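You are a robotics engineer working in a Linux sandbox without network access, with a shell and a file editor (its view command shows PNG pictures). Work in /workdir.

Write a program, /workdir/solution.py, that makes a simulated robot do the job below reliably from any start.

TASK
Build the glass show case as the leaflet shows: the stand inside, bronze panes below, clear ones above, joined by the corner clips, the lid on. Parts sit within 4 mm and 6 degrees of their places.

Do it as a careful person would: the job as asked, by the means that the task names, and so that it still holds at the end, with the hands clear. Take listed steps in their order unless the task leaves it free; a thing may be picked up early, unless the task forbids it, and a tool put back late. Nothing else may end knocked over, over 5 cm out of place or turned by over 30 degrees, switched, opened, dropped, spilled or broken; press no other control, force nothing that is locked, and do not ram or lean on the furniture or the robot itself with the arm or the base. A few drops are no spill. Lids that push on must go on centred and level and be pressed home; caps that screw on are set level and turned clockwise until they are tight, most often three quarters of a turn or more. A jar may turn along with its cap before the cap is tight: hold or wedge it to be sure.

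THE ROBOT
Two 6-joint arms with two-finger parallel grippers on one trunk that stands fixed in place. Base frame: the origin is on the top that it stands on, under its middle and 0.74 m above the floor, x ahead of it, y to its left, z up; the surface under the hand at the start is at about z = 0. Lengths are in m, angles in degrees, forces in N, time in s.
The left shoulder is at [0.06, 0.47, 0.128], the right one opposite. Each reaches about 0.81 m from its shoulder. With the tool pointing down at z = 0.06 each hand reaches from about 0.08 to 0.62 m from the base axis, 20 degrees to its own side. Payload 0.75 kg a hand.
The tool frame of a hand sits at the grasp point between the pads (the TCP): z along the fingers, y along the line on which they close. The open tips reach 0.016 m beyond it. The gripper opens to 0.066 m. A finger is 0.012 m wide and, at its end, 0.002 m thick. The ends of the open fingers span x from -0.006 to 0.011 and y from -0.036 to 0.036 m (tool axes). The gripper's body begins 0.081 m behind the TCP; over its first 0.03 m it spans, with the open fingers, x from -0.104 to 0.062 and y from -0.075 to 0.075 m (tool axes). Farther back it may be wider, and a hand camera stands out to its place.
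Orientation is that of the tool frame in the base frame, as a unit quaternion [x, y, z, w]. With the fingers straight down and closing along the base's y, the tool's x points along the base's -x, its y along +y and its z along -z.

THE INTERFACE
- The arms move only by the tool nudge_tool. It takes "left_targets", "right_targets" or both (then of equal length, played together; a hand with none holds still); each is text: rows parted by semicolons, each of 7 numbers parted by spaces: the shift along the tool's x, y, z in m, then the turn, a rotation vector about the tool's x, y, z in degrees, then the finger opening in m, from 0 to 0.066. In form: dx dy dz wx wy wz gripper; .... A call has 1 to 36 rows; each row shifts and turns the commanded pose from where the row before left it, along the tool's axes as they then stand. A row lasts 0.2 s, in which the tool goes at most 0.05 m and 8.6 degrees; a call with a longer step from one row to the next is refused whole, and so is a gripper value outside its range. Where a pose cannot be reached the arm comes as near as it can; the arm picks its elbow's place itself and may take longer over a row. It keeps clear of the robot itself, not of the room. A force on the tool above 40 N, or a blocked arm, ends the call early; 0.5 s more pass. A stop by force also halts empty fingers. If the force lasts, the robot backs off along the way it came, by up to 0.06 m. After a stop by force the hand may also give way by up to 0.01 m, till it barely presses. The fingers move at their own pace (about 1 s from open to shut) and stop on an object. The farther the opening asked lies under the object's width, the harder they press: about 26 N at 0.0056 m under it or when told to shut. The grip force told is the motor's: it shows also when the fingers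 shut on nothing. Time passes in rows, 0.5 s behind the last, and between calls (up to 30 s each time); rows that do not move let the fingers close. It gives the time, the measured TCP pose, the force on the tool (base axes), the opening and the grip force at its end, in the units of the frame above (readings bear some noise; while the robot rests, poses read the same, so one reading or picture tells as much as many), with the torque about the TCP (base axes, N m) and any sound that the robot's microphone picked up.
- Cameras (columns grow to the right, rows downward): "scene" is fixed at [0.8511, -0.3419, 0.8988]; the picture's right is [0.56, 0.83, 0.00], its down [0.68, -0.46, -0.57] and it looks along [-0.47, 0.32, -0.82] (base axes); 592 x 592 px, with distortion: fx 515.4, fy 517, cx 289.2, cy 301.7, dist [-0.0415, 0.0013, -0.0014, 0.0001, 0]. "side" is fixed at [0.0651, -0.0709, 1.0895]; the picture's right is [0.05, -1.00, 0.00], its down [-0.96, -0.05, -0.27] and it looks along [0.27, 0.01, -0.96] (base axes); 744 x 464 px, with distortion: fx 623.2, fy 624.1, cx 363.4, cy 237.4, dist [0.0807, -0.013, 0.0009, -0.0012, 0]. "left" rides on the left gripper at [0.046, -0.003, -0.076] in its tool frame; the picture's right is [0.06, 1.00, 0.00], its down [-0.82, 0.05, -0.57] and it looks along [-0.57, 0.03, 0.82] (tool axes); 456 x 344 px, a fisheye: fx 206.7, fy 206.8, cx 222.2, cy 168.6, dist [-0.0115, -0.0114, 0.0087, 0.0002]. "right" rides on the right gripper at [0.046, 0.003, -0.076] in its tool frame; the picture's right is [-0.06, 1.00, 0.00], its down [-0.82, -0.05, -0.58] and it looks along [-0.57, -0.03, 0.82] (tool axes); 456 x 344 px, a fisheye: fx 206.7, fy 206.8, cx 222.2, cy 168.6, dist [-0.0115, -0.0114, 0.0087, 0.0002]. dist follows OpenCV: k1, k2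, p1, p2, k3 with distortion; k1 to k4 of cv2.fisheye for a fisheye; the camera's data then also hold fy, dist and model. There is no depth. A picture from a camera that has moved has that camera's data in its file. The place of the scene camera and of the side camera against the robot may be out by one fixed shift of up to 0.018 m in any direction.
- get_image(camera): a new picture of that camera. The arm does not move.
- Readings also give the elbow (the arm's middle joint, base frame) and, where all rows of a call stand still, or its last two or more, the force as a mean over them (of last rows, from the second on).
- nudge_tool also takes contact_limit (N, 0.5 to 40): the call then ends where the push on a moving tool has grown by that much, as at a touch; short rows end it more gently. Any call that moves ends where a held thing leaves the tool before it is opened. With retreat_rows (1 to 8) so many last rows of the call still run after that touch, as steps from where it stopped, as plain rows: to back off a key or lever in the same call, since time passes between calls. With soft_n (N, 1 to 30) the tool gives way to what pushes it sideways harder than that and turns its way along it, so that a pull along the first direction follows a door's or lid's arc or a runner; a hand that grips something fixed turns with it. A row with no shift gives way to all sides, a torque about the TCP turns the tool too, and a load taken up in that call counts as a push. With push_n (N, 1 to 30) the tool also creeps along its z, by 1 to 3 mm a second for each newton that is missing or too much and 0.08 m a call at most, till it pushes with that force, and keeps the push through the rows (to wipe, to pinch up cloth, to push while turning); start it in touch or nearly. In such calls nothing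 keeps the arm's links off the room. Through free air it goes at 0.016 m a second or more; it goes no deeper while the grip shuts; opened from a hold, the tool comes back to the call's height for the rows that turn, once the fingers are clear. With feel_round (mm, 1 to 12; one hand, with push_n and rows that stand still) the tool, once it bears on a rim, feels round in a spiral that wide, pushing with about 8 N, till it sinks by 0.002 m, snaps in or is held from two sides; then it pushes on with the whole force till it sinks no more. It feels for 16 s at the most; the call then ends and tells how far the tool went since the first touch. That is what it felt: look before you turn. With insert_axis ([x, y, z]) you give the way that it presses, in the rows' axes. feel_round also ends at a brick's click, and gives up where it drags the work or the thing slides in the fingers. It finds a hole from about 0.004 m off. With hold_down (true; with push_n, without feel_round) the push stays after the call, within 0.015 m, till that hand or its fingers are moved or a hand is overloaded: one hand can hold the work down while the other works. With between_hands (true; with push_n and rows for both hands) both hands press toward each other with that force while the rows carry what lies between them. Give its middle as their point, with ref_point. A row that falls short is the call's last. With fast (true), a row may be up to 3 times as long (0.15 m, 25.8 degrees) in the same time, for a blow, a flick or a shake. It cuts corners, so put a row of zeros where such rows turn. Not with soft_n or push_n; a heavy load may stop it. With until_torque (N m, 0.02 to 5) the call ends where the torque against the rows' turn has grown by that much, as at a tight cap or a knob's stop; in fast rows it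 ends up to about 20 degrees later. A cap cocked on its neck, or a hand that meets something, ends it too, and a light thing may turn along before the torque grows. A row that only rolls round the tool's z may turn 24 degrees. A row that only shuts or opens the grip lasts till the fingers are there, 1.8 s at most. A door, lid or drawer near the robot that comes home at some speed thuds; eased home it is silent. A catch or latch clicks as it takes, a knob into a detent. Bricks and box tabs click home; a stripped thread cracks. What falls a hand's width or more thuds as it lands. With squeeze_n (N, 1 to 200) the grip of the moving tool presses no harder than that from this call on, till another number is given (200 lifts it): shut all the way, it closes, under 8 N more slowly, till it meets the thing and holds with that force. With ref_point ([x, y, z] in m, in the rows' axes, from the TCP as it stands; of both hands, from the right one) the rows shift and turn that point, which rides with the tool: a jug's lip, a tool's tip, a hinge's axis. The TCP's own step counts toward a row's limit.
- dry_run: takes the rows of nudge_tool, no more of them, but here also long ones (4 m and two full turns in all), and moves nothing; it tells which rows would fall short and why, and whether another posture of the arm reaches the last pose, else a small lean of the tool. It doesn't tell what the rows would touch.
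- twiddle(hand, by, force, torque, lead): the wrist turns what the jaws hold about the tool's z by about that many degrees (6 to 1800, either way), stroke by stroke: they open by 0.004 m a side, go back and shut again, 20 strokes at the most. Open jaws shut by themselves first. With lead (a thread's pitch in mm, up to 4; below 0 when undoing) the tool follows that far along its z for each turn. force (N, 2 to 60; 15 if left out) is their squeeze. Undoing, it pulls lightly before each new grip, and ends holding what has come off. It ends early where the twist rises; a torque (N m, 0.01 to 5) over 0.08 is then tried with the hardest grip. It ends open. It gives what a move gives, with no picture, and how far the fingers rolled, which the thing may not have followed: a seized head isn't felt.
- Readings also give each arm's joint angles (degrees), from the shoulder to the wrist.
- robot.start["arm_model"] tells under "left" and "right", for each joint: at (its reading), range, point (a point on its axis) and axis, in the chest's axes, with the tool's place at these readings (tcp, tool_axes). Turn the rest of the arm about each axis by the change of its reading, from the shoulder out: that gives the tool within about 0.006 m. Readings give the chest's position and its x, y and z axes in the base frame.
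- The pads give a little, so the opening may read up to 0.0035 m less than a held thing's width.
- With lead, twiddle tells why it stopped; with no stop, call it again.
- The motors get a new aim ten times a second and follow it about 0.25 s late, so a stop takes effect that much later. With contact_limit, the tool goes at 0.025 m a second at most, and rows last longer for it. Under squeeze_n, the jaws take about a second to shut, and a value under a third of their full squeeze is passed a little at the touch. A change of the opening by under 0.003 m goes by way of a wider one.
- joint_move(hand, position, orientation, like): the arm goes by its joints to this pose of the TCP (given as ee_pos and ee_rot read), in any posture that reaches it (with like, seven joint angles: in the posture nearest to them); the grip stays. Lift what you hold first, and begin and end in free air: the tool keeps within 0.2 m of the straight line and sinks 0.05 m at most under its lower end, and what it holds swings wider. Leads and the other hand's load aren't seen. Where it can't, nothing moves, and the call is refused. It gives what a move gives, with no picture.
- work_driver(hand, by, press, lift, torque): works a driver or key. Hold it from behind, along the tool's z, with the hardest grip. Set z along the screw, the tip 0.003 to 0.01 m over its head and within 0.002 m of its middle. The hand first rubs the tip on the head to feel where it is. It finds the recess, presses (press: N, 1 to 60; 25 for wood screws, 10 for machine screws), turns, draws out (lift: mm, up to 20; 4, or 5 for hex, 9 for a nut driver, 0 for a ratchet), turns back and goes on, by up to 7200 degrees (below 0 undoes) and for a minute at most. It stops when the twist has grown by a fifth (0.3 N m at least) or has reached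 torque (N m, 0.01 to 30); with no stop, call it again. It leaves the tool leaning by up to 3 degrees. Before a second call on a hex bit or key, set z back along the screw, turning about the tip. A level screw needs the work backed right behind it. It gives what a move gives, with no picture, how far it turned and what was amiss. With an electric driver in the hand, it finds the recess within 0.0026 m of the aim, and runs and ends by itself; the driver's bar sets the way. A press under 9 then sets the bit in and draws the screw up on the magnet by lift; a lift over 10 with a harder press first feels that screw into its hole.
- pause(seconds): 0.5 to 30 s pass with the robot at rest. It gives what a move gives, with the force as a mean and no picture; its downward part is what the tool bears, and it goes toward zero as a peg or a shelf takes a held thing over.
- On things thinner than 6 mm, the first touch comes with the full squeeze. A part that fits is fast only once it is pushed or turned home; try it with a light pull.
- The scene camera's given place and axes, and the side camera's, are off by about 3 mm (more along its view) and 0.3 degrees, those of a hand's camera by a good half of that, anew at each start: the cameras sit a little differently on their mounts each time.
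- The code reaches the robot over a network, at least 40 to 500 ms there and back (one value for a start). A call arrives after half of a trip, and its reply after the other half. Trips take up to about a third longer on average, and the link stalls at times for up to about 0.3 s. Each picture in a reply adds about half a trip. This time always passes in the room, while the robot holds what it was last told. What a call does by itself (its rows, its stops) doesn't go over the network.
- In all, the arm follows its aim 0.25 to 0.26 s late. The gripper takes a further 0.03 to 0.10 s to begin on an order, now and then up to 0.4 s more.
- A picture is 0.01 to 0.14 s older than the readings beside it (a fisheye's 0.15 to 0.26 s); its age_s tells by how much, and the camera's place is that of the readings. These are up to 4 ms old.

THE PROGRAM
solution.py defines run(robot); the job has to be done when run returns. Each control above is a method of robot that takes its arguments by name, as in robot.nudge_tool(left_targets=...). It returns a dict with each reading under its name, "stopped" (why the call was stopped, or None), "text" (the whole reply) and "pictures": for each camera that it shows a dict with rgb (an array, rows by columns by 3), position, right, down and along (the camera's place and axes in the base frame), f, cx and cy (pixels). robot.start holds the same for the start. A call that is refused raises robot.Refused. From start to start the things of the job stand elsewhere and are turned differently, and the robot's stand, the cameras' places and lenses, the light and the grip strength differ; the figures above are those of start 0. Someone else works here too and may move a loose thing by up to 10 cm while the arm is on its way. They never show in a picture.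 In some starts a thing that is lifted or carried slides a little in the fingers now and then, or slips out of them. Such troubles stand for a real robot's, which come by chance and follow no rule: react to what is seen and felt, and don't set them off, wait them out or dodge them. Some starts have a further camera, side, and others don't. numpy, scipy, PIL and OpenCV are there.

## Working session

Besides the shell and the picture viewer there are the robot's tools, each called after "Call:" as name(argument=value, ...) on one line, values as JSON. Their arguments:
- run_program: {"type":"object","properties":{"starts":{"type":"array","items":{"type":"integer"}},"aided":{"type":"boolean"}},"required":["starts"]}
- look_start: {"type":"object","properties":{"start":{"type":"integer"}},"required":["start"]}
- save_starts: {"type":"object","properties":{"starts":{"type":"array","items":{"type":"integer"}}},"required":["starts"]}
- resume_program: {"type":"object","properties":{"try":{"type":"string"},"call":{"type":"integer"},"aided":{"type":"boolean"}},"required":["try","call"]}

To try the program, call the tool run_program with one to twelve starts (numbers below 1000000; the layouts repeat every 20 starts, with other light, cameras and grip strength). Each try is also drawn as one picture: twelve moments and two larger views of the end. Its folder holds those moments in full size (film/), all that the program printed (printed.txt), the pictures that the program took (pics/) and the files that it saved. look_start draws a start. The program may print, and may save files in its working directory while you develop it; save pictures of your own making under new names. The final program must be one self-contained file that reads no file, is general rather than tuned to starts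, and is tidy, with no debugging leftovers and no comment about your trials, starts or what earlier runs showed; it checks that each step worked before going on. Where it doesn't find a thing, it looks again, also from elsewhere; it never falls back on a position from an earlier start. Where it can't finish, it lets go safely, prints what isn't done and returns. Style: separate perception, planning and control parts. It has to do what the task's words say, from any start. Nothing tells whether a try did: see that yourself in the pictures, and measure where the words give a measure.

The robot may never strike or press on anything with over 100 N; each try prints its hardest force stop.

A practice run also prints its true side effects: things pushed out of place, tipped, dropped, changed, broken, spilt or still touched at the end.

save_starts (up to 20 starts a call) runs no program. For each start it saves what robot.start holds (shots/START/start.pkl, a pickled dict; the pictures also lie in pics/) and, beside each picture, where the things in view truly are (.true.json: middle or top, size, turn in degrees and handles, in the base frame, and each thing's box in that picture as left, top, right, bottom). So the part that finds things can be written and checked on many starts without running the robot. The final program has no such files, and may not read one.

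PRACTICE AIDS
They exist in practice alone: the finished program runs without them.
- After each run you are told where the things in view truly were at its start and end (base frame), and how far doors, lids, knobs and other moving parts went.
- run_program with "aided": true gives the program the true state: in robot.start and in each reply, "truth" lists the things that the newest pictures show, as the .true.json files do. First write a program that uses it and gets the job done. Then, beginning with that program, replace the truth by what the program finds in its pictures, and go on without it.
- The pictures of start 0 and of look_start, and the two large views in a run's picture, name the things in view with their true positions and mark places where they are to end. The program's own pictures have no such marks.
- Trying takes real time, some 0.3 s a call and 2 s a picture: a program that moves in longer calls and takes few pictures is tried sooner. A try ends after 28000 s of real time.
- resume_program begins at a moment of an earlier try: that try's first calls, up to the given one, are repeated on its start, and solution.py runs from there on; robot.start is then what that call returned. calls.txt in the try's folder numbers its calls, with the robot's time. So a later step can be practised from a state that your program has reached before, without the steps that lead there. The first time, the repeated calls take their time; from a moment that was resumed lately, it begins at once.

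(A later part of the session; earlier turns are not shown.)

```bash
cd /workdir; wc -l src/*.py dev/*.py; cat dev/mk.sh; cat src/10_geometry.py src/20_robot.py
```

```text
   160 src/10_geometry.py
   156 src/20_robot.py
   267 src/30_tracker.py
   247 src/40_shapes.py
   169 src/50_world.py
   110 src/60_planning.py
   139 src/65_choices.py
   173 src/70_control.py
   195 src/80_job.py
    80 dev/base.py
    32 dev/e1.py
    16 dev/e2.py
    19 dev/e3.py
    25 dev/e4.py
    22 dev/hooks.py
    35 dev/ikfit.py
    23 dev/kin.py
    13 dev/lagfit.py
    56 dev/lib.py
    28 dev/lib_old.py
    61 dev/logger.py
    25 dev/meas.py
    15 dev/plan.py
    29 dev/remeas.py
    17 dev/servo.py
    26 dev/t.py
    29 dev/t10.py
     4 dev/t11.py
    12 dev/t12.py
    16 dev/t13.py
     9 dev/t14.py
    17 dev/t2.py
    34 dev/t3.py
    10 dev/t4.py
    43 dev/t5.py
    31 dev/t6.py
    19 dev/t7.py
    38 dev/t8.py
    19 dev/t9.py
    14 dev/truthparts.py
    44 dev/vis0.py
    43 dev/x1.py
    54 dev/x2.py
     3 dev/x3.py
    14 dev/x4.py
  2591 total
#!/bin/bash
# usage: mk.sh extra1.py extra2.py ...
cd /workdir; cat src/*.py dev/hooks.py "$@" dev/logger.py > solution.py; python3 -c "
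import ast;ast.parse(open('solution.py').read())"
"""Builds the glass show case: stand, bronze panes, corner clips, clear panes, lid.

All planning is done in the case frame: its origin lies on the table under the plinth's middle,
its x runs along the racks, its y toward the bronze rack, its z up.
"""
import collections
import functools
import itertools

import cv2
import numpy as np
from scipy.ndimage import maximum_filter1d
from scipy.optimize import linear_sum_assignment
from scipy.sparse.csgraph import dijkstra
from scipy.spatial import ConvexHull
from scipy.spatial.transform import Rotation

# ======================================================================================
# Geometry
# ======================================================================================

MM = 1e-3
DEG = np.pi / 180
EX, EY, EZ = np.eye(3)


def rot(axis, angle):
    """Rotation matrix about a unit axis."""
    x, y, z = axis
    cross = np.array([[0, -z, y], [z, 0, -x], [-y, x, 0]], float)
    return np.eye(3) + np.sin(angle) * cross + (1 - np.cos(angle)) * cross @ cross


def frame(rotation=None, position=None):
    pose = np.eye(4)
    if rotation is not None:
        pose[:3, :3] = rotation
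    if position is not None:
        pose[:3, 3] = position
    return pose


def shift(x, y, z):
    return frame(None, (x, y, z))


def turn(axis, angle):
    return frame(rot(axis, angle))


def inverse(pose):
    return frame(pose[:3, :3].T, -pose[:3, :3].T @ pose[:3, 3])


def motion(step):
    """Pose from a shift and a rotation vector."""
    angle = np.sqrt(step[3:] @ step[3:])
    return frame(rot(step[3:] / angle, angle) if angle > 1e-12 else None, step[:3])


def motion_of(pose):
    return np.r_[pose[:3, 3], Rotation.from_matrix(pose[:3, :3]).as_rotvec()]


def apply(pose, points):
    return np.asarray(points) @ pose[:3, :3].T + pose[:3, 3]


def nudged(pose, step):
    """The pose shifted and turned about its own origin, along the outer frame's axes."""
    return frame(motion(step)[:3, :3] @ pose[:3, :3], pose[:3, 3] + step[:3])


def offset(pose, goal):
    """The step by which nudged() takes a pose to a goal."""
    return np.r_[goal[:3, 3] - pose[:3, 3], Rotation.from_matrix(goal[:3, :3] @ pose[:3, :3].T).as_rotvec()]


def raised(pose, height):
    return shift(0, 0, height) @ pose


def about(point, pose):
    """The same turn, made about a point."""
    return shift(*point) @ pose @ shift(*-np.asarray(point))


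def swing(points):
    """For each point, the matrix that gives its travel from a small shift and turn about the origin."""
    turning = np.cross(np.eye(3), np.asarray(points)[:, None]).transpose(0, 2, 1)
    return np.concatenate([np.broadcast_to(np.eye(3), turning.shape), turning], 2)


def mm_deg(*values):
    """Three lengths and three angles, in metres and radians."""
    return np.array(values) * np.repeat([MM, DEG], 3)


def unit(vectors):
    vectors = np.asarray(vectors, float)
    return vectors / (np.linalg.norm(vectors, axis=-1, keepdims=True) + 1e-12)


def corners(*spans):
    return np.array(list(itertools.product(*spans)), float)


def ring(radius, height, count=12):
    angles = np.arange(count) * 2 * np.pi / count
    return np.c_[radius * np.cos(angles), radius * np.sin(angles), np.full(count, height)]


class Body:
    """A union of convex pieces, each kept as its corner points and its bounding planes."""

    def __init__(self, points, planes, counts):
        self.points, self.planes, self.counts = points, planes, counts
        self.first_points, self.first_planes = (np.cumsum(counts, 0) - counts).T

    def at(self, pose):
        normals = self.planes[:, :3] @ pose[:3, :3].T
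        levels = self.planes[:, 3:] - normals @ pose[:3, 3:]
        return Body(apply(pose, self.points), np.concatenate([normals, levels], 1), self.counts)

    def gaps(self, other):
        """Lower bounds of the distances between the pieces of two bodies; below zero where they overlap."""
        return np.maximum(self.beyond_faces(other), other.beyond_faces(self).T)

    def beyond_faces(self, other):
        nearest = np.minimum.reduceat(self.planes[:, :3] @ other.points.T, other.first_points, axis=1)
        return np.maximum.reduceat(nearest + self.planes[:, 3:], self.first_planes, axis=0)

    def hides(self, eye, points, grown=0.0):
        """Which lines of sight from the eye pass through the body before they reach their points."""
        start = self.planes[:, :3] @ eye + self.planes[:, 3] - grown
        rate = (points - eye) @ self.planes[:, :3].T + 1e-13
        hit = -start / rate
        enter = np.maximum.reduceat(np.where(rate < 0, hit, 0), self.first_planes, axis=1)
        leave = np.minimum.reduceat(np.where(rate > 0, hit, 1), self.first_planes, axis=1)
        return (np.maximum(enter, 0) < np.minimum(leave, 1)).any(1)


def union(bodies):
    return Body(*(np.concatenate([getattr(body, name) for body in bodies]) for name in ("points", "planes", "counts")))


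def hull(points_mm):
    points = np.asarray(points_mm, float) * MM
    planes = np.unique(ConvexHull(points).equations.round(7), axis=0)
    return Body(points, planes, np.array([[len(points), len(planes)]]))


def box(xs, ys, zs):
    return hull(corners(xs, ys, zs))


def cylinder(radius, low, high, count=12):
    return hull(np.r_[ring(radius, low, count), ring(radius, high, count)])


# ======================================================================================
# The robot: kinematics, outline and calibration
# ======================================================================================

SIDES = ("left", "right")
WIDE_OPEN = 0.066
PAD = np.array([2.7, 0, 11]) * MM


class Arm:
    """One arm's kinematics in the base frame, as its motors read them."""

    AXES = (EZ, EY, EY, EZ, EY, EZ)
    LEVERS = np.array([(0, 0, 0), (0, 0, 0), (0.05955, 0, 0.3), (0, 0, 0.3), (0, 0, 0), (0, 0, 0)])
    HAND = 0.1998
    LOW = np.radians([-175, -104, 13, -175, -105, -175])
    HIGH = np.radians([175, 70, 178, 175, 126, 175])
    MASSES = ((1, 0.8, (0.042, 0, 0.21)), (2, 0.75, (0, 0, 0.165)), (5, 0.9, (-0.008, 0, 0.09)))

    def __init__(self, side, start):
        self.side = side
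        self.shoulder = np.round(start["chest position"], 3) + start["arm_model"][side]["point"][1]
        self.signs = np.array([-1, 1, 1, -1, 1, -1]) if side == "left" else np.ones(6)

    def links(self, joints):
        """The frames behind the six joints, and the tool's."""
        poses = [frame(None, self.shoulder)]
        for axis, angle, lever in zip(self.AXES, joints, self.LEVERS):
            poses.append(poses[-1] @ frame(rot(axis, angle), lever))
        return np.array(poses[1:] + [poses[-1] @ shift(0, 0, self.HAND)])

    def tool(self, joints):
        return self.links(joints)[-1]

    def axes(self, links):
        return np.einsum("nij,nj->ni", links[:6, :3, :3], self.AXES)

    def jacobian(self, joints):
        links = self.links(joints)
        axes = self.axes(links)
        return np.r_[np.cross(axes, links[6, :3, 3] - links[:6, :3, 3]).T, axes.T]

    def weight(self, joints):
        """The torque of the arm's own weight on each joint."""
        links = self.links(joints)
        axes, torque = self.axes(links), np.zeros(6)
        for link, mass, centre in self.MASSES:
            lever = (apply(links[link], centre) - links[:6, :3, 3]) * (np.arange(6) <= link)[:, None]
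            torque += 9.81 * mass * (axes[:, 1] * lever[:, 0] - axes[:, 0] * lever[:, 1])
        return torque

    def solve(self, pose):
        """The joints (elbow up, wrist bent forward) for a tool pose, or None if it is out of reach."""
        wrist = pose[:3, 3] - pose[:3, 2] * self.HAND - self.shoulder
        upper, fore = np.linalg.norm(self.LEVERS[2:4], axis=1)
        kink = np.arctan2(self.LEVERS[2, 0], self.LEVERS[2, 2])
        cosine = (wrist @ wrist - upper ** 2 - fore ** 2) / (2 * upper * fore)
        if abs(cosine) >= 1:
            return None
        bend = np.arccos(cosine)
        waist = np.arctan2(wrist[1], wrist[0])
        lean = np.arctan2(np.hypot(*wrist[:2]), wrist[2]) - np.arctan2(fore * np.sin(bend), upper + fore * cosine)
        rest = (rot(EZ, waist) @ rot(EY, lean + bend)).T @ pose[:3, :3]
        joints = np.array([waist, lean - kink, bend + kink, np.arctan2(rest[1, 2], rest[0, 2]),
                           np.arccos(np.clip(rest[2, 2], -1, 1)), np.arctan2(rest[2, 1], -rest[2, 0])])
        return joints if (joints > self.LOW).all() and (joints < self.HIGH).all() else None

    def read(self, reply):
        """The joints that agree best with both the read angles and the read tool pose."""
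        joints = np.radians(np.delete(reply[self.side + "_joint angles"], 2)) * self.signs
        pose = frame(Rotation.from_quat(reply[self.side + "_ee_rot"]).as_matrix(), reply[self.side + "_ee_pos"])
        trust = 1 / np.repeat([0.08 * MM, 0.06 * DEG], 3)
        rows = np.r_[self.jacobian(joints) * trust[:, None], np.eye(6) / (0.04 * DEG)]
        misses = np.r_[offset(self.tool(joints), pose) * trust, np.zeros(6)]
        return joints + np.linalg.lstsq(rows, misses, rcond=None)[0]


FINGER = union([
    hull([(x, y, 16.5) for x in (-2, 8) for y in (0, 2.3)] + [(x, y, -47) for x in (-24.5, 21) for y in (5, 29)]),
    hull([(x, y, z) for x, z in ((24, -43), (31, -47), (31, -57), (24, -81), (-30, -81), (-25, -47)) for y in (3, 31)])])
RAIL = box((-36, 30), (-75, 75), (-135, -79))
FRONT = union([RAIL, box((-106, -30), (-30, 30), (-150, -77)), box((30, 64), (-20, 20), (-110, -62))])
PALM = union([FRONT, box((-40, 40), (-40, 40), (-225, -135))])
TRUNK = cylinder(40, 0, 900, 8)
TURRET = cylinder(85, -128, 35, 8)
LIMBS = ((1, box((-35, 75), (-45, 45), (0, 330))), (2, box((-30, 30), (-42, 42), (0, 205))),
         (3, box((-24, 24), (-40, 40), (-95, 0))))


@functools.lru_cache(maxsize=None)
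def fingers(width_mm):
    """Each finger's blade and root, in the tool frame."""
    return union([FINGER.at(np.diag([1.0, side, 1, 1]) @ shift(0, width_mm * MM / 2, 0)) for side in (1, -1)])


def outline(links, width):
    """The moving body of an arm."""
    hand = union([fingers(round(width / MM)), PALM]).at(links[6])
    return union([hand] + [limb.at(links[index]) for index, limb in LIMBS])


class Calibration:
    """Where an arm truly is, in the case frame, when its motors read given angles.

    The unknowns are the pose of its foot, each joint's offset and give under weight, and its camera's seat.
    """

    SPREAD = np.r_[12 * MM, 12 * MM, 5 * MM, np.array([0.5, 0.5, 0.8]) * DEG, np.full(6, 2 * DEG),
                   np.array([0.01, 0.3, 0.3, 2, 2, 2]) * DEG, np.full(3, 1.7 * MM), np.full(3, 0.17 * DEG)]
    SEATS = {"left": motion(np.array([46.47, -2.71, -76.25, -489.7, -461.4, 1458.9]) * MM),
             "right": motion(np.array([46.45, 2.79, -76.64, -468.8, -497.9, 1574.3]) * MM)}

    def __init__(self, arm, base):
        self.arm, self.rough_base = arm, base
        self.x, self.covariance = np.zeros(len(self.SPREAD)), np.eye(len(self.SPREAD))

    def terms(self, x=None):
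        return ((self.x if x is None else x) * self.SPREAD).reshape(4, 6)

    def base(self, x=None):
        return self.rough_base @ motion(self.terms(x)[0])

    def bend(self, joints, x=None):
        _, offsets, give, _ = self.terms(x)
        return offsets + give * self.arm.weight(joints)

    def links(self, joints, x=None):
        return self.base(x) @ self.arm.links(joints + self.bend(joints, x))

    def tool(self, joints, x=None):
        return self.links(joints, x)[-1]

    def seat(self, x=None):
        return self.SEATS[self.arm.side] @ motion(self.terms(x)[3])

    def camera(self, joints, x=None):
        return self.tool(joints, x) @ self.seat(x)

    def solve(self, tool):
        """The joint readings at which the tool truly has this pose, or None."""
        true = self.arm.solve(inverse(self.base()) @ tool)
        return None if true is None else true - self.bend(true - self.terms()[1])

    def expect(self, predict, noise):
        """A pose predicted from the unknowns, its spread, and the gain that turns a fit of it into a lesson."""
        pose = predict(self.x)
        slopes = np.stack([motion_of(inverse(pose) @ predict(self.x + step)) / 0.01
                           for step in 0.01 * np.eye(len(self.x))], 1)
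        spread = np.linalg.cholesky(slopes @ self.covariance @ slopes.T + np.diag(noise ** 2))
        return pose, spread, self.covariance @ slopes.T @ np.linalg.inv(spread).T

    def learn(self, gain, fit):
        self.x = self.x + gain @ fit.x
        self.covariance = self.covariance - gain @ (np.eye(6) - fit.covariance) @ gain.T
```

```bash
cd /workdir; cat src/30_tracker.py
```

```text
# ======================================================================================
# Perception: pictures, and fitting edge models to them
# ======================================================================================

WHITE, TAN, GREEN, BROWN, BRASS, AMBER, AQUA = np.array(
    [(0.08, 0.06), (0.44, 0.18), (-0.04, 0.4), (0.45, -0.05), (1.1, 0.75), (0.9, 0.12), (-0.2, 0.8)])


def tints(colours):
    """How warm and how green colours are, whatever the light and shade."""
    return np.log(colours + 10) @ np.array([(1, -1.25), (0, 2.5), (-1, -1.25)], np.float32)


def cue(tint=WHITE, leaving=0.0, brighter=0.0, anyhow=0.0):
    """What marks an edge on the way outward: the colour leaves a tint, gets brighter, or changes anyhow."""
    return np.r_[tint, leaving, brighter, anyhow]


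ANY, BRIGHTER = cue(anyhow=1), cue(brighter=1)


class View:
    """One picture, with its lens, the camera's pose in the case frame and what blocks its sight."""

    def __init__(self, picture):
        self.rgb = np.asarray(picture["rgb"])[..., :3].astype(np.float32)
        self.smooth = cv2.GaussianBlur(self.rgb, (0, 0), 0.6)
        self.size = np.array(self.rgb.shape[1::-1])
        self.focal = np.array([picture["f"], picture.get("fy", picture["f"])], float)
        self.centre = np.array([picture["cx"], picture["cy"]], float)
        self.dist = np.r_[np.asarray(picture.get("dist", []), float), np.zeros(5)]
        self.fisheye = picture.get("model") == "fisheye"
        left, _, right = np.linalg.svd(np.array([picture["right"], picture["down"], picture["along"]], float).T)
        self.read_pose = frame(left @ right, picture["position"])
        self.pose, self.spread, self.located = self.read_pose, None, False
        self.hand = self.blockers = None

    def project(self, points, pose=None):
        pose = self.pose if pose is None else pose
        local = (points - pose[:3, 3]) @ pose[:3, :3]
        k = self.dist
        if self.fisheye:
            radius = np.hypot(local[..., 0], local[..., 1]) + 1e-12
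            angle = np.arctan2(radius, local[..., 2])
            a2 = np.minimum(angle ** 2, 1.5)
            bent = angle * (1 + a2 * (k[0] + a2 * (k[1] + a2 * (k[2] + a2 * k[3]))))
            flat = local[..., :2] * (bent / radius)[..., None]
        else:
            x, y = np.moveaxis(local[..., :2] / np.maximum(local[..., 2:], 1e-3), -1, 0)
            r2 = np.minimum(x * x + y * y, 1.5)
            gain = 1 + r2 * (k[0] + r2 * (k[1] + r2 * k[4]))
            flat = np.stack([x * gain + 2 * k[2] * x * y + k[3] * (r2 + 2 * x * x),
                             y * gain + 2 * k[3] * x * y + k[2] * (r2 + 2 * y * y)], -1)
        return flat * self.focal + self.centre

    def rays(self, pixels):
        """Unit lines of sight through pixels, in the case frame."""
        flat = (np.asarray(pixels, float) - self.centre) / self.focal
        bent = np.linalg.norm(flat, axis=-1) + 1e-12
        k, true = self.dist, bent
        for _ in range(5):
            a2 = np.minimum(true ** 2, 1.5)
            higher = k[2] + a2 * k[3] if self.fisheye else k[4]
            true = bent / (1 + a2 * (k[0] + a2 * (k[1] + a2 * higher)))
        angle = true if self.fisheye else np.arctan(true)
        local = np.concatenate([flat * (np.sin(angle) / bent)[..., None], np.cos(angle)[..., None]], -1)
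        return local @ self.pose[:3, :3].T

    def inside(self, pixels, margin=4):
        good = ((pixels >= margin) & (pixels <= self.size - 1 - margin)).all(-1)
        if self.fisheye:
            good &= np.linalg.norm(pixels - self.centre, axis=-1) < 0.49 * self.size[0] - margin
        return good

    def sees(self, points, hiders=None, pose=None):
        """Which points are in the picture and hidden neither by the robot nor by the hiders."""
        pose = self.pose if pose is None else pose
        good = self.inside(self.project(points, pose))
        if self.blockers is not None:
            good[good] = ~self.blockers.hides(np.zeros(3), apply(inverse(pose), points[good]), 1.2 * MM)
        if hiders is not None:
            good[good] = ~hiders.hides(pose[:3, 3], points[good], -0.35 * MM)
        return good

    def doubt(self, spread, distance):
        """By how many pixels things at that distance may be off, for a spread of the camera's pose."""
        return self.focal[0] * np.sqrt((spread[:3] ** 2).sum() / distance ** 2 + (spread[3:] ** 2).sum())

    def eye(self, camera, pose, spacing=3.5):
        return Eye(apply(inverse(pose), camera[:3, 3]), spacing / self.focal[0])

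    def information(self, camera, shape, pose, hiders):
        """How well a picture from that camera pose would fix a shape's pose, along the shape's own axes."""
        eye = self.eye(camera, pose, 7)
        marks = shape.marks(eye)
        marks = marks[self.sees(apply(pose, marks.points), hiders, camera)]
        sight = marks.points - eye.point
        across = unit(np.cross(marks.tangents, sight)) * self.focal[0] / np.linalg.norm(sight, axis=1, keepdims=True)
        rows = np.einsum("ni,nij->nj", across, swing(marks.points))
        return 0.4 * (rows.T * marks.weights) @ rows

    def colours(self, pixels, image=None):
        image = self.smooth if image is None else image
        flat = np.asarray(pixels, np.float32).reshape(-1, 2)
        count = len(flat)
        grid = np.zeros((count // 1000 + 1, 1000, 2), np.float32)
        grid.reshape(-1, 2)[:count] = flat
        values = cv2.remap(image, grid, None, cv2.INTER_LINEAR, borderMode=cv2.BORDER_REPLICATE)
        return values.reshape(-1, *image.shape[2:])[:count].reshape(*np.shape(pixels)[:-1], *image.shape[2:])


class Marks:
    """Points on a shape's edges, each with the change of colour expected on crossing it outward."""

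    def __init__(self, points, tangents, outward, contrast, weights):
        count = len(points)
        self.points, self.tangents, self.outward = (np.broadcast_to(v, (count, 3)) for v in (points, tangents, outward))
        self.contrast, self.weights = np.broadcast_to(contrast, (count, len(ANY))), np.broadcast_to(weights, count)

    def fields(self):
        return self.points, self.tangents, self.outward, self.contrast, self.weights

    def __getitem__(self, chosen):
        return Marks(*(field[chosen] for field in self.fields()))

    def __add__(self, other):
        return Marks(*map(np.concatenate, zip(self.fields(), other.fields())))


class Eye:
    """A camera's place in a shape's frame; it lays marks on edges, evenly spread as it sees them."""

    def __init__(self, point, spacing):
        self.point, self.spacing = point, spacing

    def lines(self, ends, outward=EZ, contrast=ANY, weights=1.0):
        ends = np.reshape(ends, (-1, 2, 3))
        sight = ends - self.point
        swept = np.arccos(np.clip(unit(sight).prod(1).sum(1), -1, 1))
        counts = np.rint(swept / self.spacing).astype(int)
        line = np.repeat(np.arange(len(ends)), counts)
        angle = (np.arange(len(line)) - (np.cumsum(counts) - counts)[line] + 0.5) / counts[line] * swept[line]
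        shares = np.linalg.norm(sight, axis=2)[line, ::-1] * np.sin(np.c_[swept[line] - angle, angle])
        marks = Marks(ends[:, 0], unit(ends[:, 1] - ends[:, 0]), outward, contrast, weights)[line]
        marks.points = np.einsum("ne,nei->ni", shares, ends[line]) / shares.sum(1, keepdims=True)
        return marks

    def circle(self, radius, height, contrast=ANY, weight=1.0):
        count = 2 * np.pi * radius / np.linalg.norm(self.point - height * EZ) / self.spacing
        points = ring(radius, height, int(np.clip(count, 8, 80)))
        outward = unit(points * (1, 1, 0))
        return Marks(points, np.cross(EZ, outward), outward, contrast, weight)

    def outline(self, marks, body):
        """Those of the marks that have the body on one side and the background on the other."""
        sight = marks.points - self.point
        across = unit(np.cross(marks.tangents, sight))
        one, other = (body.hides(self.point, self.point + 3 * (sight + side * 0.45 * MM * across)) for side in (1, -1))
        marks.outward = across * np.where(one, -1, 1)[:, None]
        return marks[one != other]


class Probe:
    """The edges found in a picture across one shape's marks."""

    PEAKS = 4

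    def __init__(self, view, camera, shape, pose, hiders, reach):
        self.view = view
        marks = shape.marks(view.eye(camera, pose))
        marks = marks[view.sees(apply(pose, marks.points), hiders, camera)]
        self.points, self.weights = marks.points, marks.weights
        self.pixels, along, out = (view.project(apply(pose, marks.points + 0.1 * MM * step), camera)
                                   for step in (0, marks.tangents, marks.outward))
        along = unit(along - self.pixels)
        normals = along[:, ::-1] * (1, -1)
        self.normals = normals * np.where(((out - self.pixels) * normals).sum(1) < 0, -1, 1)[:, None]
        self.offsets, self.strengths = self.find_edges(along, marks.contrast, reach)

    def find_edges(self, along, contrast, reach):
        steps = np.arange(-reach - 2, reach + 3)
        line = self.pixels[:, None] + steps[:, None] * self.normals[:, None]
        profile = sum(self.view.colours(line + side * along[:, None]) for side in (-1.3, 0, 1.3)) / 3
        strangeness = np.linalg.norm(tints(profile) - contrast[:, None, :2], axis=-1)
        slope = (profile[:, 2:] - profile[:, :-2]) / 2
        light = np.exp(np.log((profile[:, 2:] + profile[:, :-2]) / 2 + 10).mean(-1))
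        by_tint = (strangeness[:, 2:] - strangeness[:, :-2]) / 2 * light ** 2 / maximum_filter1d(light, 7)
        changes = np.stack([by_tint, slope.mean(-1), np.sqrt((slope ** 2).mean(-1))], -1)
        response = (changes * contrast[:, None, 2:]).sum(-1) * self.view.inside(line[:, 1:-1], 2)
        before, middle, after = response[:, :-2], response[:, 1:-1], response[:, 2:]
        level = np.where((middle > before) & (middle >= after) & (middle > 0), middle / (light[:, 1:-1] + 20), 0)
        places = steps[2:-2] + (before - after) / np.minimum(before - 2 * middle + after, -1e-6) / 2
        best = np.argsort(-level, axis=1)[:, :self.PEAKS + reach // 8]
        level = np.take_along_axis(level, best, 1)
        return np.clip(np.take_along_axis(places, best, 1), -99, 99), level ** 2 / (level ** 2 + 0.045 ** 2)

    def travel(self, camera, pose):
        """How far the marks move across their edges when camera and shape take these poses."""
        return ((self.view.project(apply(pose, self.points), camera) - self.pixels) * self.normals).sum(1)


class Fit:
    """Finds the parameters x (a priori standard normal) for which shapes lie on the edges in pictures.

    layout(x) lists (view, camera pose, shape, shape's pose); hiders(x) is the body that may hide marks.
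    """

    CLUTTER = 0.15
    TRUST = 0.3

    def __init__(self, layout, size, hiders, reaches=(8, 3), tries=1500, start=None):
        self.x = np.zeros(size) if start is None else np.array(start, float)
        for index, reach in enumerate(reaches):
            body = hiders(self.x)
            self.probes = [Probe(*item, body, reach) for item in layout(self.x)]
            self.offsets, self.strengths, self.weights = (
                np.concatenate([getattr(probe, name) for probe in self.probes])
                for name in ("offsets", "strengths", "weights"))
            self.slopes = np.stack([
                np.concatenate([probe.travel(camera, pose) for probe, (_, camera, _, pose)
                                in zip(self.probes, layout(self.x + step))]) / 0.01
                for step in 0.01 * np.eye(size)], 1)
            widths = [w for w in (8.0, 4.0, 2.5) if w < reach / 3] + [1.5, 1.1, 0.8, 0.7, 0.7]
            seeds = self.seeds(tries, reach, widths[0]) if index == 0 and tries else np.zeros((1, size))
            step = self.climb(seeds, widths)
            self.misses = self.offsets - (self.slopes @ step)[:, None]
            self.x = self.x + step
        self.covariance = np.linalg.inv(self.information + np.eye(size))

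    def seeds(self, tries, reach, width):
        """The most promising of many steps drawn from the prior."""
        grid = np.arange(-reach - 4, reach + 5)
        table = (self.strengths[..., None] * np.exp(-0.5 * ((self.offsets[..., None] - grid) / width) ** 2)).sum(1)
        table = (self.weights[:, None] * np.log(self.CLUTTER + np.minimum(table, 1))).astype(np.float32)
        random = np.random.default_rng(0)
        steps = random.normal(size=(tries, len(self.x))) * random.uniform(0.3, 1.4, (tries, 1))
        steps[0] = 0
        some = slice(None, None, len(table) // 400 + 1)
        cells = np.clip(np.rint(steps @ self.slopes[some].T).astype(int) - grid[0], 0, len(grid) - 1)
        scores = table[some][np.arange(cells.shape[1]), cells].sum(1)
        return steps[np.r_[0, np.argsort(-scores)[:11]]]

    def climb(self, steps, widths):
        """Improves each step while narrowing what counts as a hit; gives the best one."""
        for width in np.repeat(widths, 2):
            misses = self.offsets - (steps @ self.slopes.T)[..., None]
            hits = self.strengths * np.exp(-0.5 * (misses / width) ** 2)
            total = hits.sum(-1)
            scores = self.TRUST * np.log(self.CLUTTER + np.minimum(total, 1)) @ self.weights
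            scores -= 0.5 * ((self.x + steps) ** 2).sum(1)
            share = self.TRUST * self.weights / (self.CLUTTER + total) / width ** 2
            information = (self.slopes.T * (share * total)[:, None]) @ self.slopes
            pull = (share * (hits * misses).sum(-1)) @ self.slopes - self.x - steps
            steps = steps + np.linalg.solve(information + np.eye(len(self.x)), pull[..., None])[..., 0]
        best = scores.argmax()
        self.information, self.score = information[best], scores[best]
        return steps[best]

    def support(self, chosen=None):
        """The share of the chosen probes' marks that lie on an edge, and the number of these marks."""
        ends = np.cumsum([len(probe.points) for probe in self.probes])
        owner = np.searchsorted(ends, np.arange(ends[-1]), side="right")
        taken = self.weights * (1 if chosen is None else np.isin(owner, chosen))
        hit = (self.strengths * np.exp(-0.5 * (self.misses / 0.9) ** 2)).max(1, initial=0)
        return (taken @ hit) / (taken.sum() + 1e-9), taken.sum()
```

```bash
cd /workdir; cat src/40_shapes.py
```

```text
# ======================================================================================
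# The things: their shapes (in mm), their edges as cameras see them, and how they are held and fitted
# ======================================================================================

QUARTERS = [turn(EZ, k * np.pi / 2) for k in range(4)]
NORMALS = np.array([quarter[:3, 0] for quarter in QUARTERS])
BOARD_TOP, PLINTH_TOP = 15 * MM, 43 * MM

Grip = collections.namedtuple("Grip", "tool width")
Entry = collections.namedtuple("Entry", "touch dip path")


def square(reach, height, length=None):
    """The four sides of a square about the z axis, in the order of NORMALS."""
    length = reach if length is None else length
    return np.array([apply(quarter, [(reach, -length, height), (reach, length, height)]) for quarter in QUARTERS]) * MM


def grips_at(point, closing, approach, tilts, width):
    """Grips on one point, leaning about the closing line, with the camera on either side."""
    ways = [(rot(closing, tilt * DEG) @ approach, side * closing) for tilt in tilts for side in (1, -1)]
    return [Grip(frame(np.c_[np.cross(y, z), y, z], np.array(point) * MM) @ shift(*-PAD), width * MM) for z, y in ways]


def turned_grips(grips, turns):
    return [Grip(pose @ grip.tool, grip.width) for pose in turns for grip in grips]


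def resting(body, pose):
    """The pose lowered until the body stands on z = 0, centred over the origin."""
    points = apply(pose, body.points)
    return shift(*-(points.max(0) + points.min(0))[:2] / 2, -points[:, 2].min()) @ pose


class Bench:
    """What stays put: the table and what is around it, the board with the plinth and the racks, and the leaflet."""

    board = box((-135, 195), (-420, 420), (0, 15))
    plinth = box((-82, 82), (-82, 82), (15, 43))
    racks = union([box((-12, 149), (132 * side, 218 * side), (15, 31)) for side in (1, -1)])
    leaflet = hull([(x, y, z) for x, z in ((207, 0), (350, 265), (400, 265), (400, 0)) for y in (-543, -117)])
    table = box((-900, 900), (-1200, 1200), (-50, 0))
    walls = union([box((-900, 900), (-800, -608), (0, 1200)), box((420, 600), (-800, 900), (0, 1200)),
                   box((100, 600), (660, 900), (0, 1200))])
    hiders = union([board, plinth, racks, leaflet])
    body = union([table, board, plinth, box((-97, 97), (-97, 97), (15, 25)), racks, leaflet, walls])
    RIM = np.array([(195, -420, 15), (195, 420, 15), (-135, 420, 15), (-135, -420, 15)]) * MM

    def marks(self, eye):
        rim = np.stack([self.RIM, np.roll(self.RIM, -1, 0)], 1)
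        toward = NORMALS @ eye.point
        far = toward < (self.RIM * NORMALS).sum(1)
        marks = eye.lines(rim[far], NORMALS[far], cue(TAN, 0.4, -0.8))
        far, near = toward < 0.082, toward > 0.09
        marks += eye.lines(square(82, 43)[far], NORMALS[far], BRIGHTER)
        marks += eye.lines(square(82, 43)[near], NORMALS[near], ANY, 0.2)
        marks += eye.lines(square(82, 25, 56)[near], NORMALS[near], BRIGHTER, 0.2)
        marks += eye.lines(square(54.7, 43), NORMALS, cue(GREEN, 1), 0.3)
        marks += eye.lines(square(64.6, 43, 55), NORMALS, BRIGHTER, 0.3)
        return marks + eye.circle(15.2 * MM, PLINTH_TOP, ANY, 0.5)


class Fingers:
    """The two edges of each finger that the hand's own camera sees against the background."""

    EDGES = np.array([[(-3.36, 0.46, 10.9), (-24.25, 6.26, -46.6)], [(8.36, 2.83, 14.4), (14.2, 15.1, -14.3)]]) * MM
    OUTWARD = np.array([(-1, -1, 0), (0, 1, 1)])

    def __init__(self, width):
        self.edges = self.EDGES + EY * width / 2

    def marks(self, eye):
        mirror = np.array([1, -1, 1])
        return eye.lines([self.edges, self.edges * mirror], np.r_[self.OUTWARD, self.OUTWARD * mirror], BRIGHTER)


class Lathed:
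    """A round brass piece, from the radii and heights of its profile."""

    def __init__(self, profile):
        self.profile = np.array(profile, float)
        self.body = self.solid(32)

    def solid(self, count):
        rings = [ring(radius, height, count) for radius, height in self.profile]
        return union([hull(np.r_[low, high]) for low, high in zip(rings, rings[1:])])

    def marks(self, eye):
        bearing, distance = np.arctan2(eye.point[1], eye.point[0]), np.hypot(*eye.point[:2]) / MM
        sides = [[rot(EZ, bearing + side * np.arccos(min(1, low[0] / distance))) @ (low[0], 0, end[1]) for end in (low, high)]
                 for low, high in zip(self.profile, self.profile[1:]) if low[0] == high[0] for side in (1, -1)]
        marks = eye.lines(np.array(sides) * MM, contrast=cue(BRASS, 1))
        for radius, height in self.profile * MM:
            marks += eye.circle(radius, height, cue(BRASS, 1))
        return eye.outline(marks, self.body)


class Shape:
    """A kind of part.

    places: its poses in the finished case. twins: the turns that leave it as it is. rests: how it can lie about,
    the way it is built in first. keys: the points that enter first, depth: how far they enter, and binds: how firmly
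    it holds a neighbour along its axes. slack: how far it may be off its place once it is built in.
    """

    opaque = True
    round_grip = False
    twins = [np.eye(4)]
    rests = []
    depth = 14 * MM
    binds = np.ones(3)
    play = 20 * MM

    def entry(self, attempt):
        """Relative to its place: the pose in which it comes to the opening, how far it dips, and its way on."""
        return Entry(shift(0, 0, self.depth), 7 * MM, [])


class Stand(Shape):
    """Its origin is the middle of its foot's underside."""

    name = "stand"
    round_grip = True
    lathed = Lathed([(15, 0), (15, 20), (8, 26), (8, 50), (22, 56), (22, 68)])
    body = union([cylinder(15, 0, 24), cylinder(8, 24, 50, 6), cylinder(22.3, 52, 68)])
    solid = lathed.body
    twins = [turn(EZ, k * 15 * DEG) for k in range(24)]
    places = [shift(0, 0, 27 * MM)]
    depth = 16 * MM
    rests = [np.eye(4), resting(solid, turn(EY, 82.9 * DEG)), resting(solid, turn(EY, np.pi))]
    grips = turned_grips(grips_at((0, 0, 60), EY, -EZ, (0, 15, 30, 45, 60, 82), 44), twins)
    keys = ring(12, 0, 4) * MM
    slack = mm_deg(0.3, 0.3, 0.3, 0.7, 0.7, 0.01)

    def marks(self, eye):
        return self.lathed.marks(eye) + eye.circle(15 * MM, 20 * MM, ANY, 0.7) + eye.circle(22 * MM, 68 * MM, ANY, 0.4)

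    def entry(self, attempt):
        """It dips in with one side of its foot and wobbles, so that the hole's rim centres it."""
        def leaning(bearing, back, sunk):
            heading = turn(EZ, (100 * attempt + bearing) * DEG)
            return heading @ shift(-back * MM, 0, self.depth - sunk * MM) @ turn(EY, 6 * DEG) @ inverse(heading)

        wobble = [leaning(bearing, 0, 3) for bearing in range(0, 241, 60)]
        return Entry(leaning(0, 1, -1.6), 3 * MM, wobble + [shift(0, 0, self.depth - 7.5 * MM)])


class Pane(Shape):
    """Its origin is the middle of its lower edge, its y its normal."""

    opaque = False
    body = solid = box((-54.5, 54.5), (-2.25, 2.25), (0, 109))
    edges = apply(shift(0, 0, 54.5 * MM) @ turn(EX, np.pi / 2), np.r_[square(54.5, 2.25), square(54.5, -2.25)])
    twins = QUARTERS[::2]
    grips = turned_grips(grips_at((0, 0, 92), EY, -EZ, (0, 15, 30), 5) + grips_at((5, 0, 95), EY, -EZ, (42,), 5)
                         + grips_at((22, 0, 94), EY, -EZ, (30, 42, 52), 5), twins)
    keys = np.array([(-54.5, 0, 0), (54.5, 0, 0)]) * MM
    binds = np.array([0.3, 1, 1])
    play = 16 * MM

    def __init__(self, name, rim_contrast, level, slack):
        self.name, self.rim_contrast, self.slack = name, rim_contrast, slack
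        self.places = [QUARTERS[k] @ shift(0, 60 * MM, level * MM) for k in (0, 2, 3, 1)]

    def marks(self, eye):
        return eye.outline(eye.lines(self.edges, contrast=self.rim_contrast, weights=0.5), self.body)

    def entry(self, attempt):
        """It goes in with one corner first, slides up to the end of the gap, and then comes level."""
        side, across = (-1) ** attempt, (0, 0, 1.5, -1.5)[attempt % 4] * MM

        def slanted(angle, beyond, sunk):
            corner = shift(side * beyond * MM, across, self.depth - sunk * MM)
            return corner @ about(side * self.keys[1], turn(EY, side * angle * DEG))

        return Entry(slanted(4, -3, 0), 5 * MM, [slanted(4, 2.5, 5), slanted(0, 1.5, 8)])


class Clip(Shape):
    """Its origin is the middle of its post; its slotted arms run along x and y."""

    name = "clip"
    SWAP = frame(np.array([[0.0, 1, 0], [1, 0, 0], [0, 0, -1]]))
    WALL = [(5.7, 15.5), (4.7, 15.5), (2.8, 11), (2.8, -11), (4.7, -15.5), (5.7, -15.5)]
    arm = union([hull([(x, side * y, z) for x in (5, 23.6) for y, z in wall]) for wall in [WALL] for side in (1, -1)]
                + [box((5, 23.6), (-3, 3), (-1.5, 1.5))])
    solid = union([box((-5.7, 5.7), (-5.7, 5.7), (-15.5, 15.5)), arm, arm.at(SWAP)])
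    body = union([box((-5.7, 23.6), (-5.7, 5.7), (-15.5, 15.5)), box((-5.7, 5.7), (-5.7, 23.6), (-15.5, 15.5))])
    twins = [np.eye(4), SWAP]
    places = [quarter @ shift(-60 * MM, -60 * MM, 139.5 * MM) for quarter in QUARTERS]
    rests = [resting(body, np.eye(4)), resting(body, turn(EX, np.pi / 2)),
             resting(body, turn(EX, np.pi / 2) @ turn(EZ, -135 * DEG))]
    grips = (turned_grips(grips_at((17.5, 0, 5), EY, -EZ, (0, 15, 30, 45, 60), 11.4)
                          + grips_at((17.5, 0, -5), EY, EZ, (0, -15, -30, -45, -60), 11.4)
                          + grips_at((17.5, 0, 0), EY, -EX, (0,), 11.4), twins)
             + grips_at((1, 1, 0), EZ, unit(EX + EY), (0, 22, -22, 45, -45), 31))
    keys = np.array([(16, 0, -15.5), (0, 16, -15.5)]) * MM
    slack = mm_deg(1.5, 1.5, 0.4, 1, 1, 1)
    play = 16 * MM

    def __init__(self):
        walls = np.array([[(y * side, z) for y, z in self.WALL] for side in (1, -1)])
        ends = np.concatenate([np.full((2, 6, 1), 23.6), walls], 2)
        lines = [np.stack([ends, np.roll(ends, 1, 1)], 2), np.stack([ends, ends - (17.9, 0, 0)], 2),
                 [[(x, -5.7, z), (x, 5.7, z)] for x, z in corners((-5.7, 5.7), (-15.5, 15.5))],
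                 [[(23.6, -2.8, z), (23.6, 2.8, z)] for z in (-1.5, 1.5)]]
        lines = np.concatenate([np.reshape(group, (-1, 2, 3)) for group in lines]) * MM
        upright = np.array([[(x, x, -15.5), (x, x, 15.5)] for x in (-5.7, 5.7)]) * MM
        self.edges = np.r_[lines, apply(self.SWAP, lines), upright]

    def marks(self, eye):
        return eye.outline(eye.lines(self.edges, contrast=cue(WHITE, 1)), self.solid)

    def entry(self, attempt):
        """It starts a little outside its place, so that the post clears the panes' ends."""
        out = -(1.0, 1.8, 0.4)[attempt % 3] * MM
        return Entry(shift(out, out, self.depth), 7.5 * MM, [])


class Lid(Shape):
    """Its origin is the middle of its skirt's lower edge."""

    name = "lid"
    round_grip = True
    knob = Lathed([(12, 30), (12, 42)])
    plate = union([box((-76, 76), (-76, 76), (10, 18)), box((-70, 70), (-70, 70), (0, 10))])
    body = solid = union([plate, cylinder(12, 18, 43)])
    twins = QUARTERS
    places = [shift(0, 0, 240 * MM)]
    rests = [np.eye(4)]
    grips = turned_grips(grips_at((0, 0, 34), EY, -EZ, (0, 15, 30, 45), 24), Stand.twins)
    keys = np.array([apply(quarter, (60, 0, 0)) for quarter in QUARTERS]) * MM
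    depth = 10 * MM
    slack = mm_deg(2, 2, 0.5, 0.5, 0.5, 1)

    def marks(self, eye):
        edges = eye.lines(np.r_[square(76, 18), square(76, 10), square(70, 0)], contrast=cue(BROWN, 0.6, 0.5))
        return eye.outline(edges, self.plate) + self.knob.marks(eye)


BENCH, STAND, CLIP, LID = Bench(), Stand(), Clip(), Lid()
BRONZE = Pane("bronze pane", cue(AMBER, 1, 0.4), 29, mm_deg(0.4, 0.3, 0.2, 1.2, 0.15, 0.2))
CLEAR = Pane("clear pane", cue(AQUA, 1, 0.15), 141, mm_deg(1.2, 1.5, 0.4, 1.8, 0.3, 0.7))
BUILD_ORDER = (STAND, BRONZE, CLIP, CLEAR, LID)
RACK_SLOTS = [(shape, shift((5 + 42 * index) * MM, side * 175 * MM, BOARD_TOP) @ turn(EZ, np.pi / 2))
              for shape, side in ((BRONZE, 1), (CLEAR, -1)) for index in range(4)]
```

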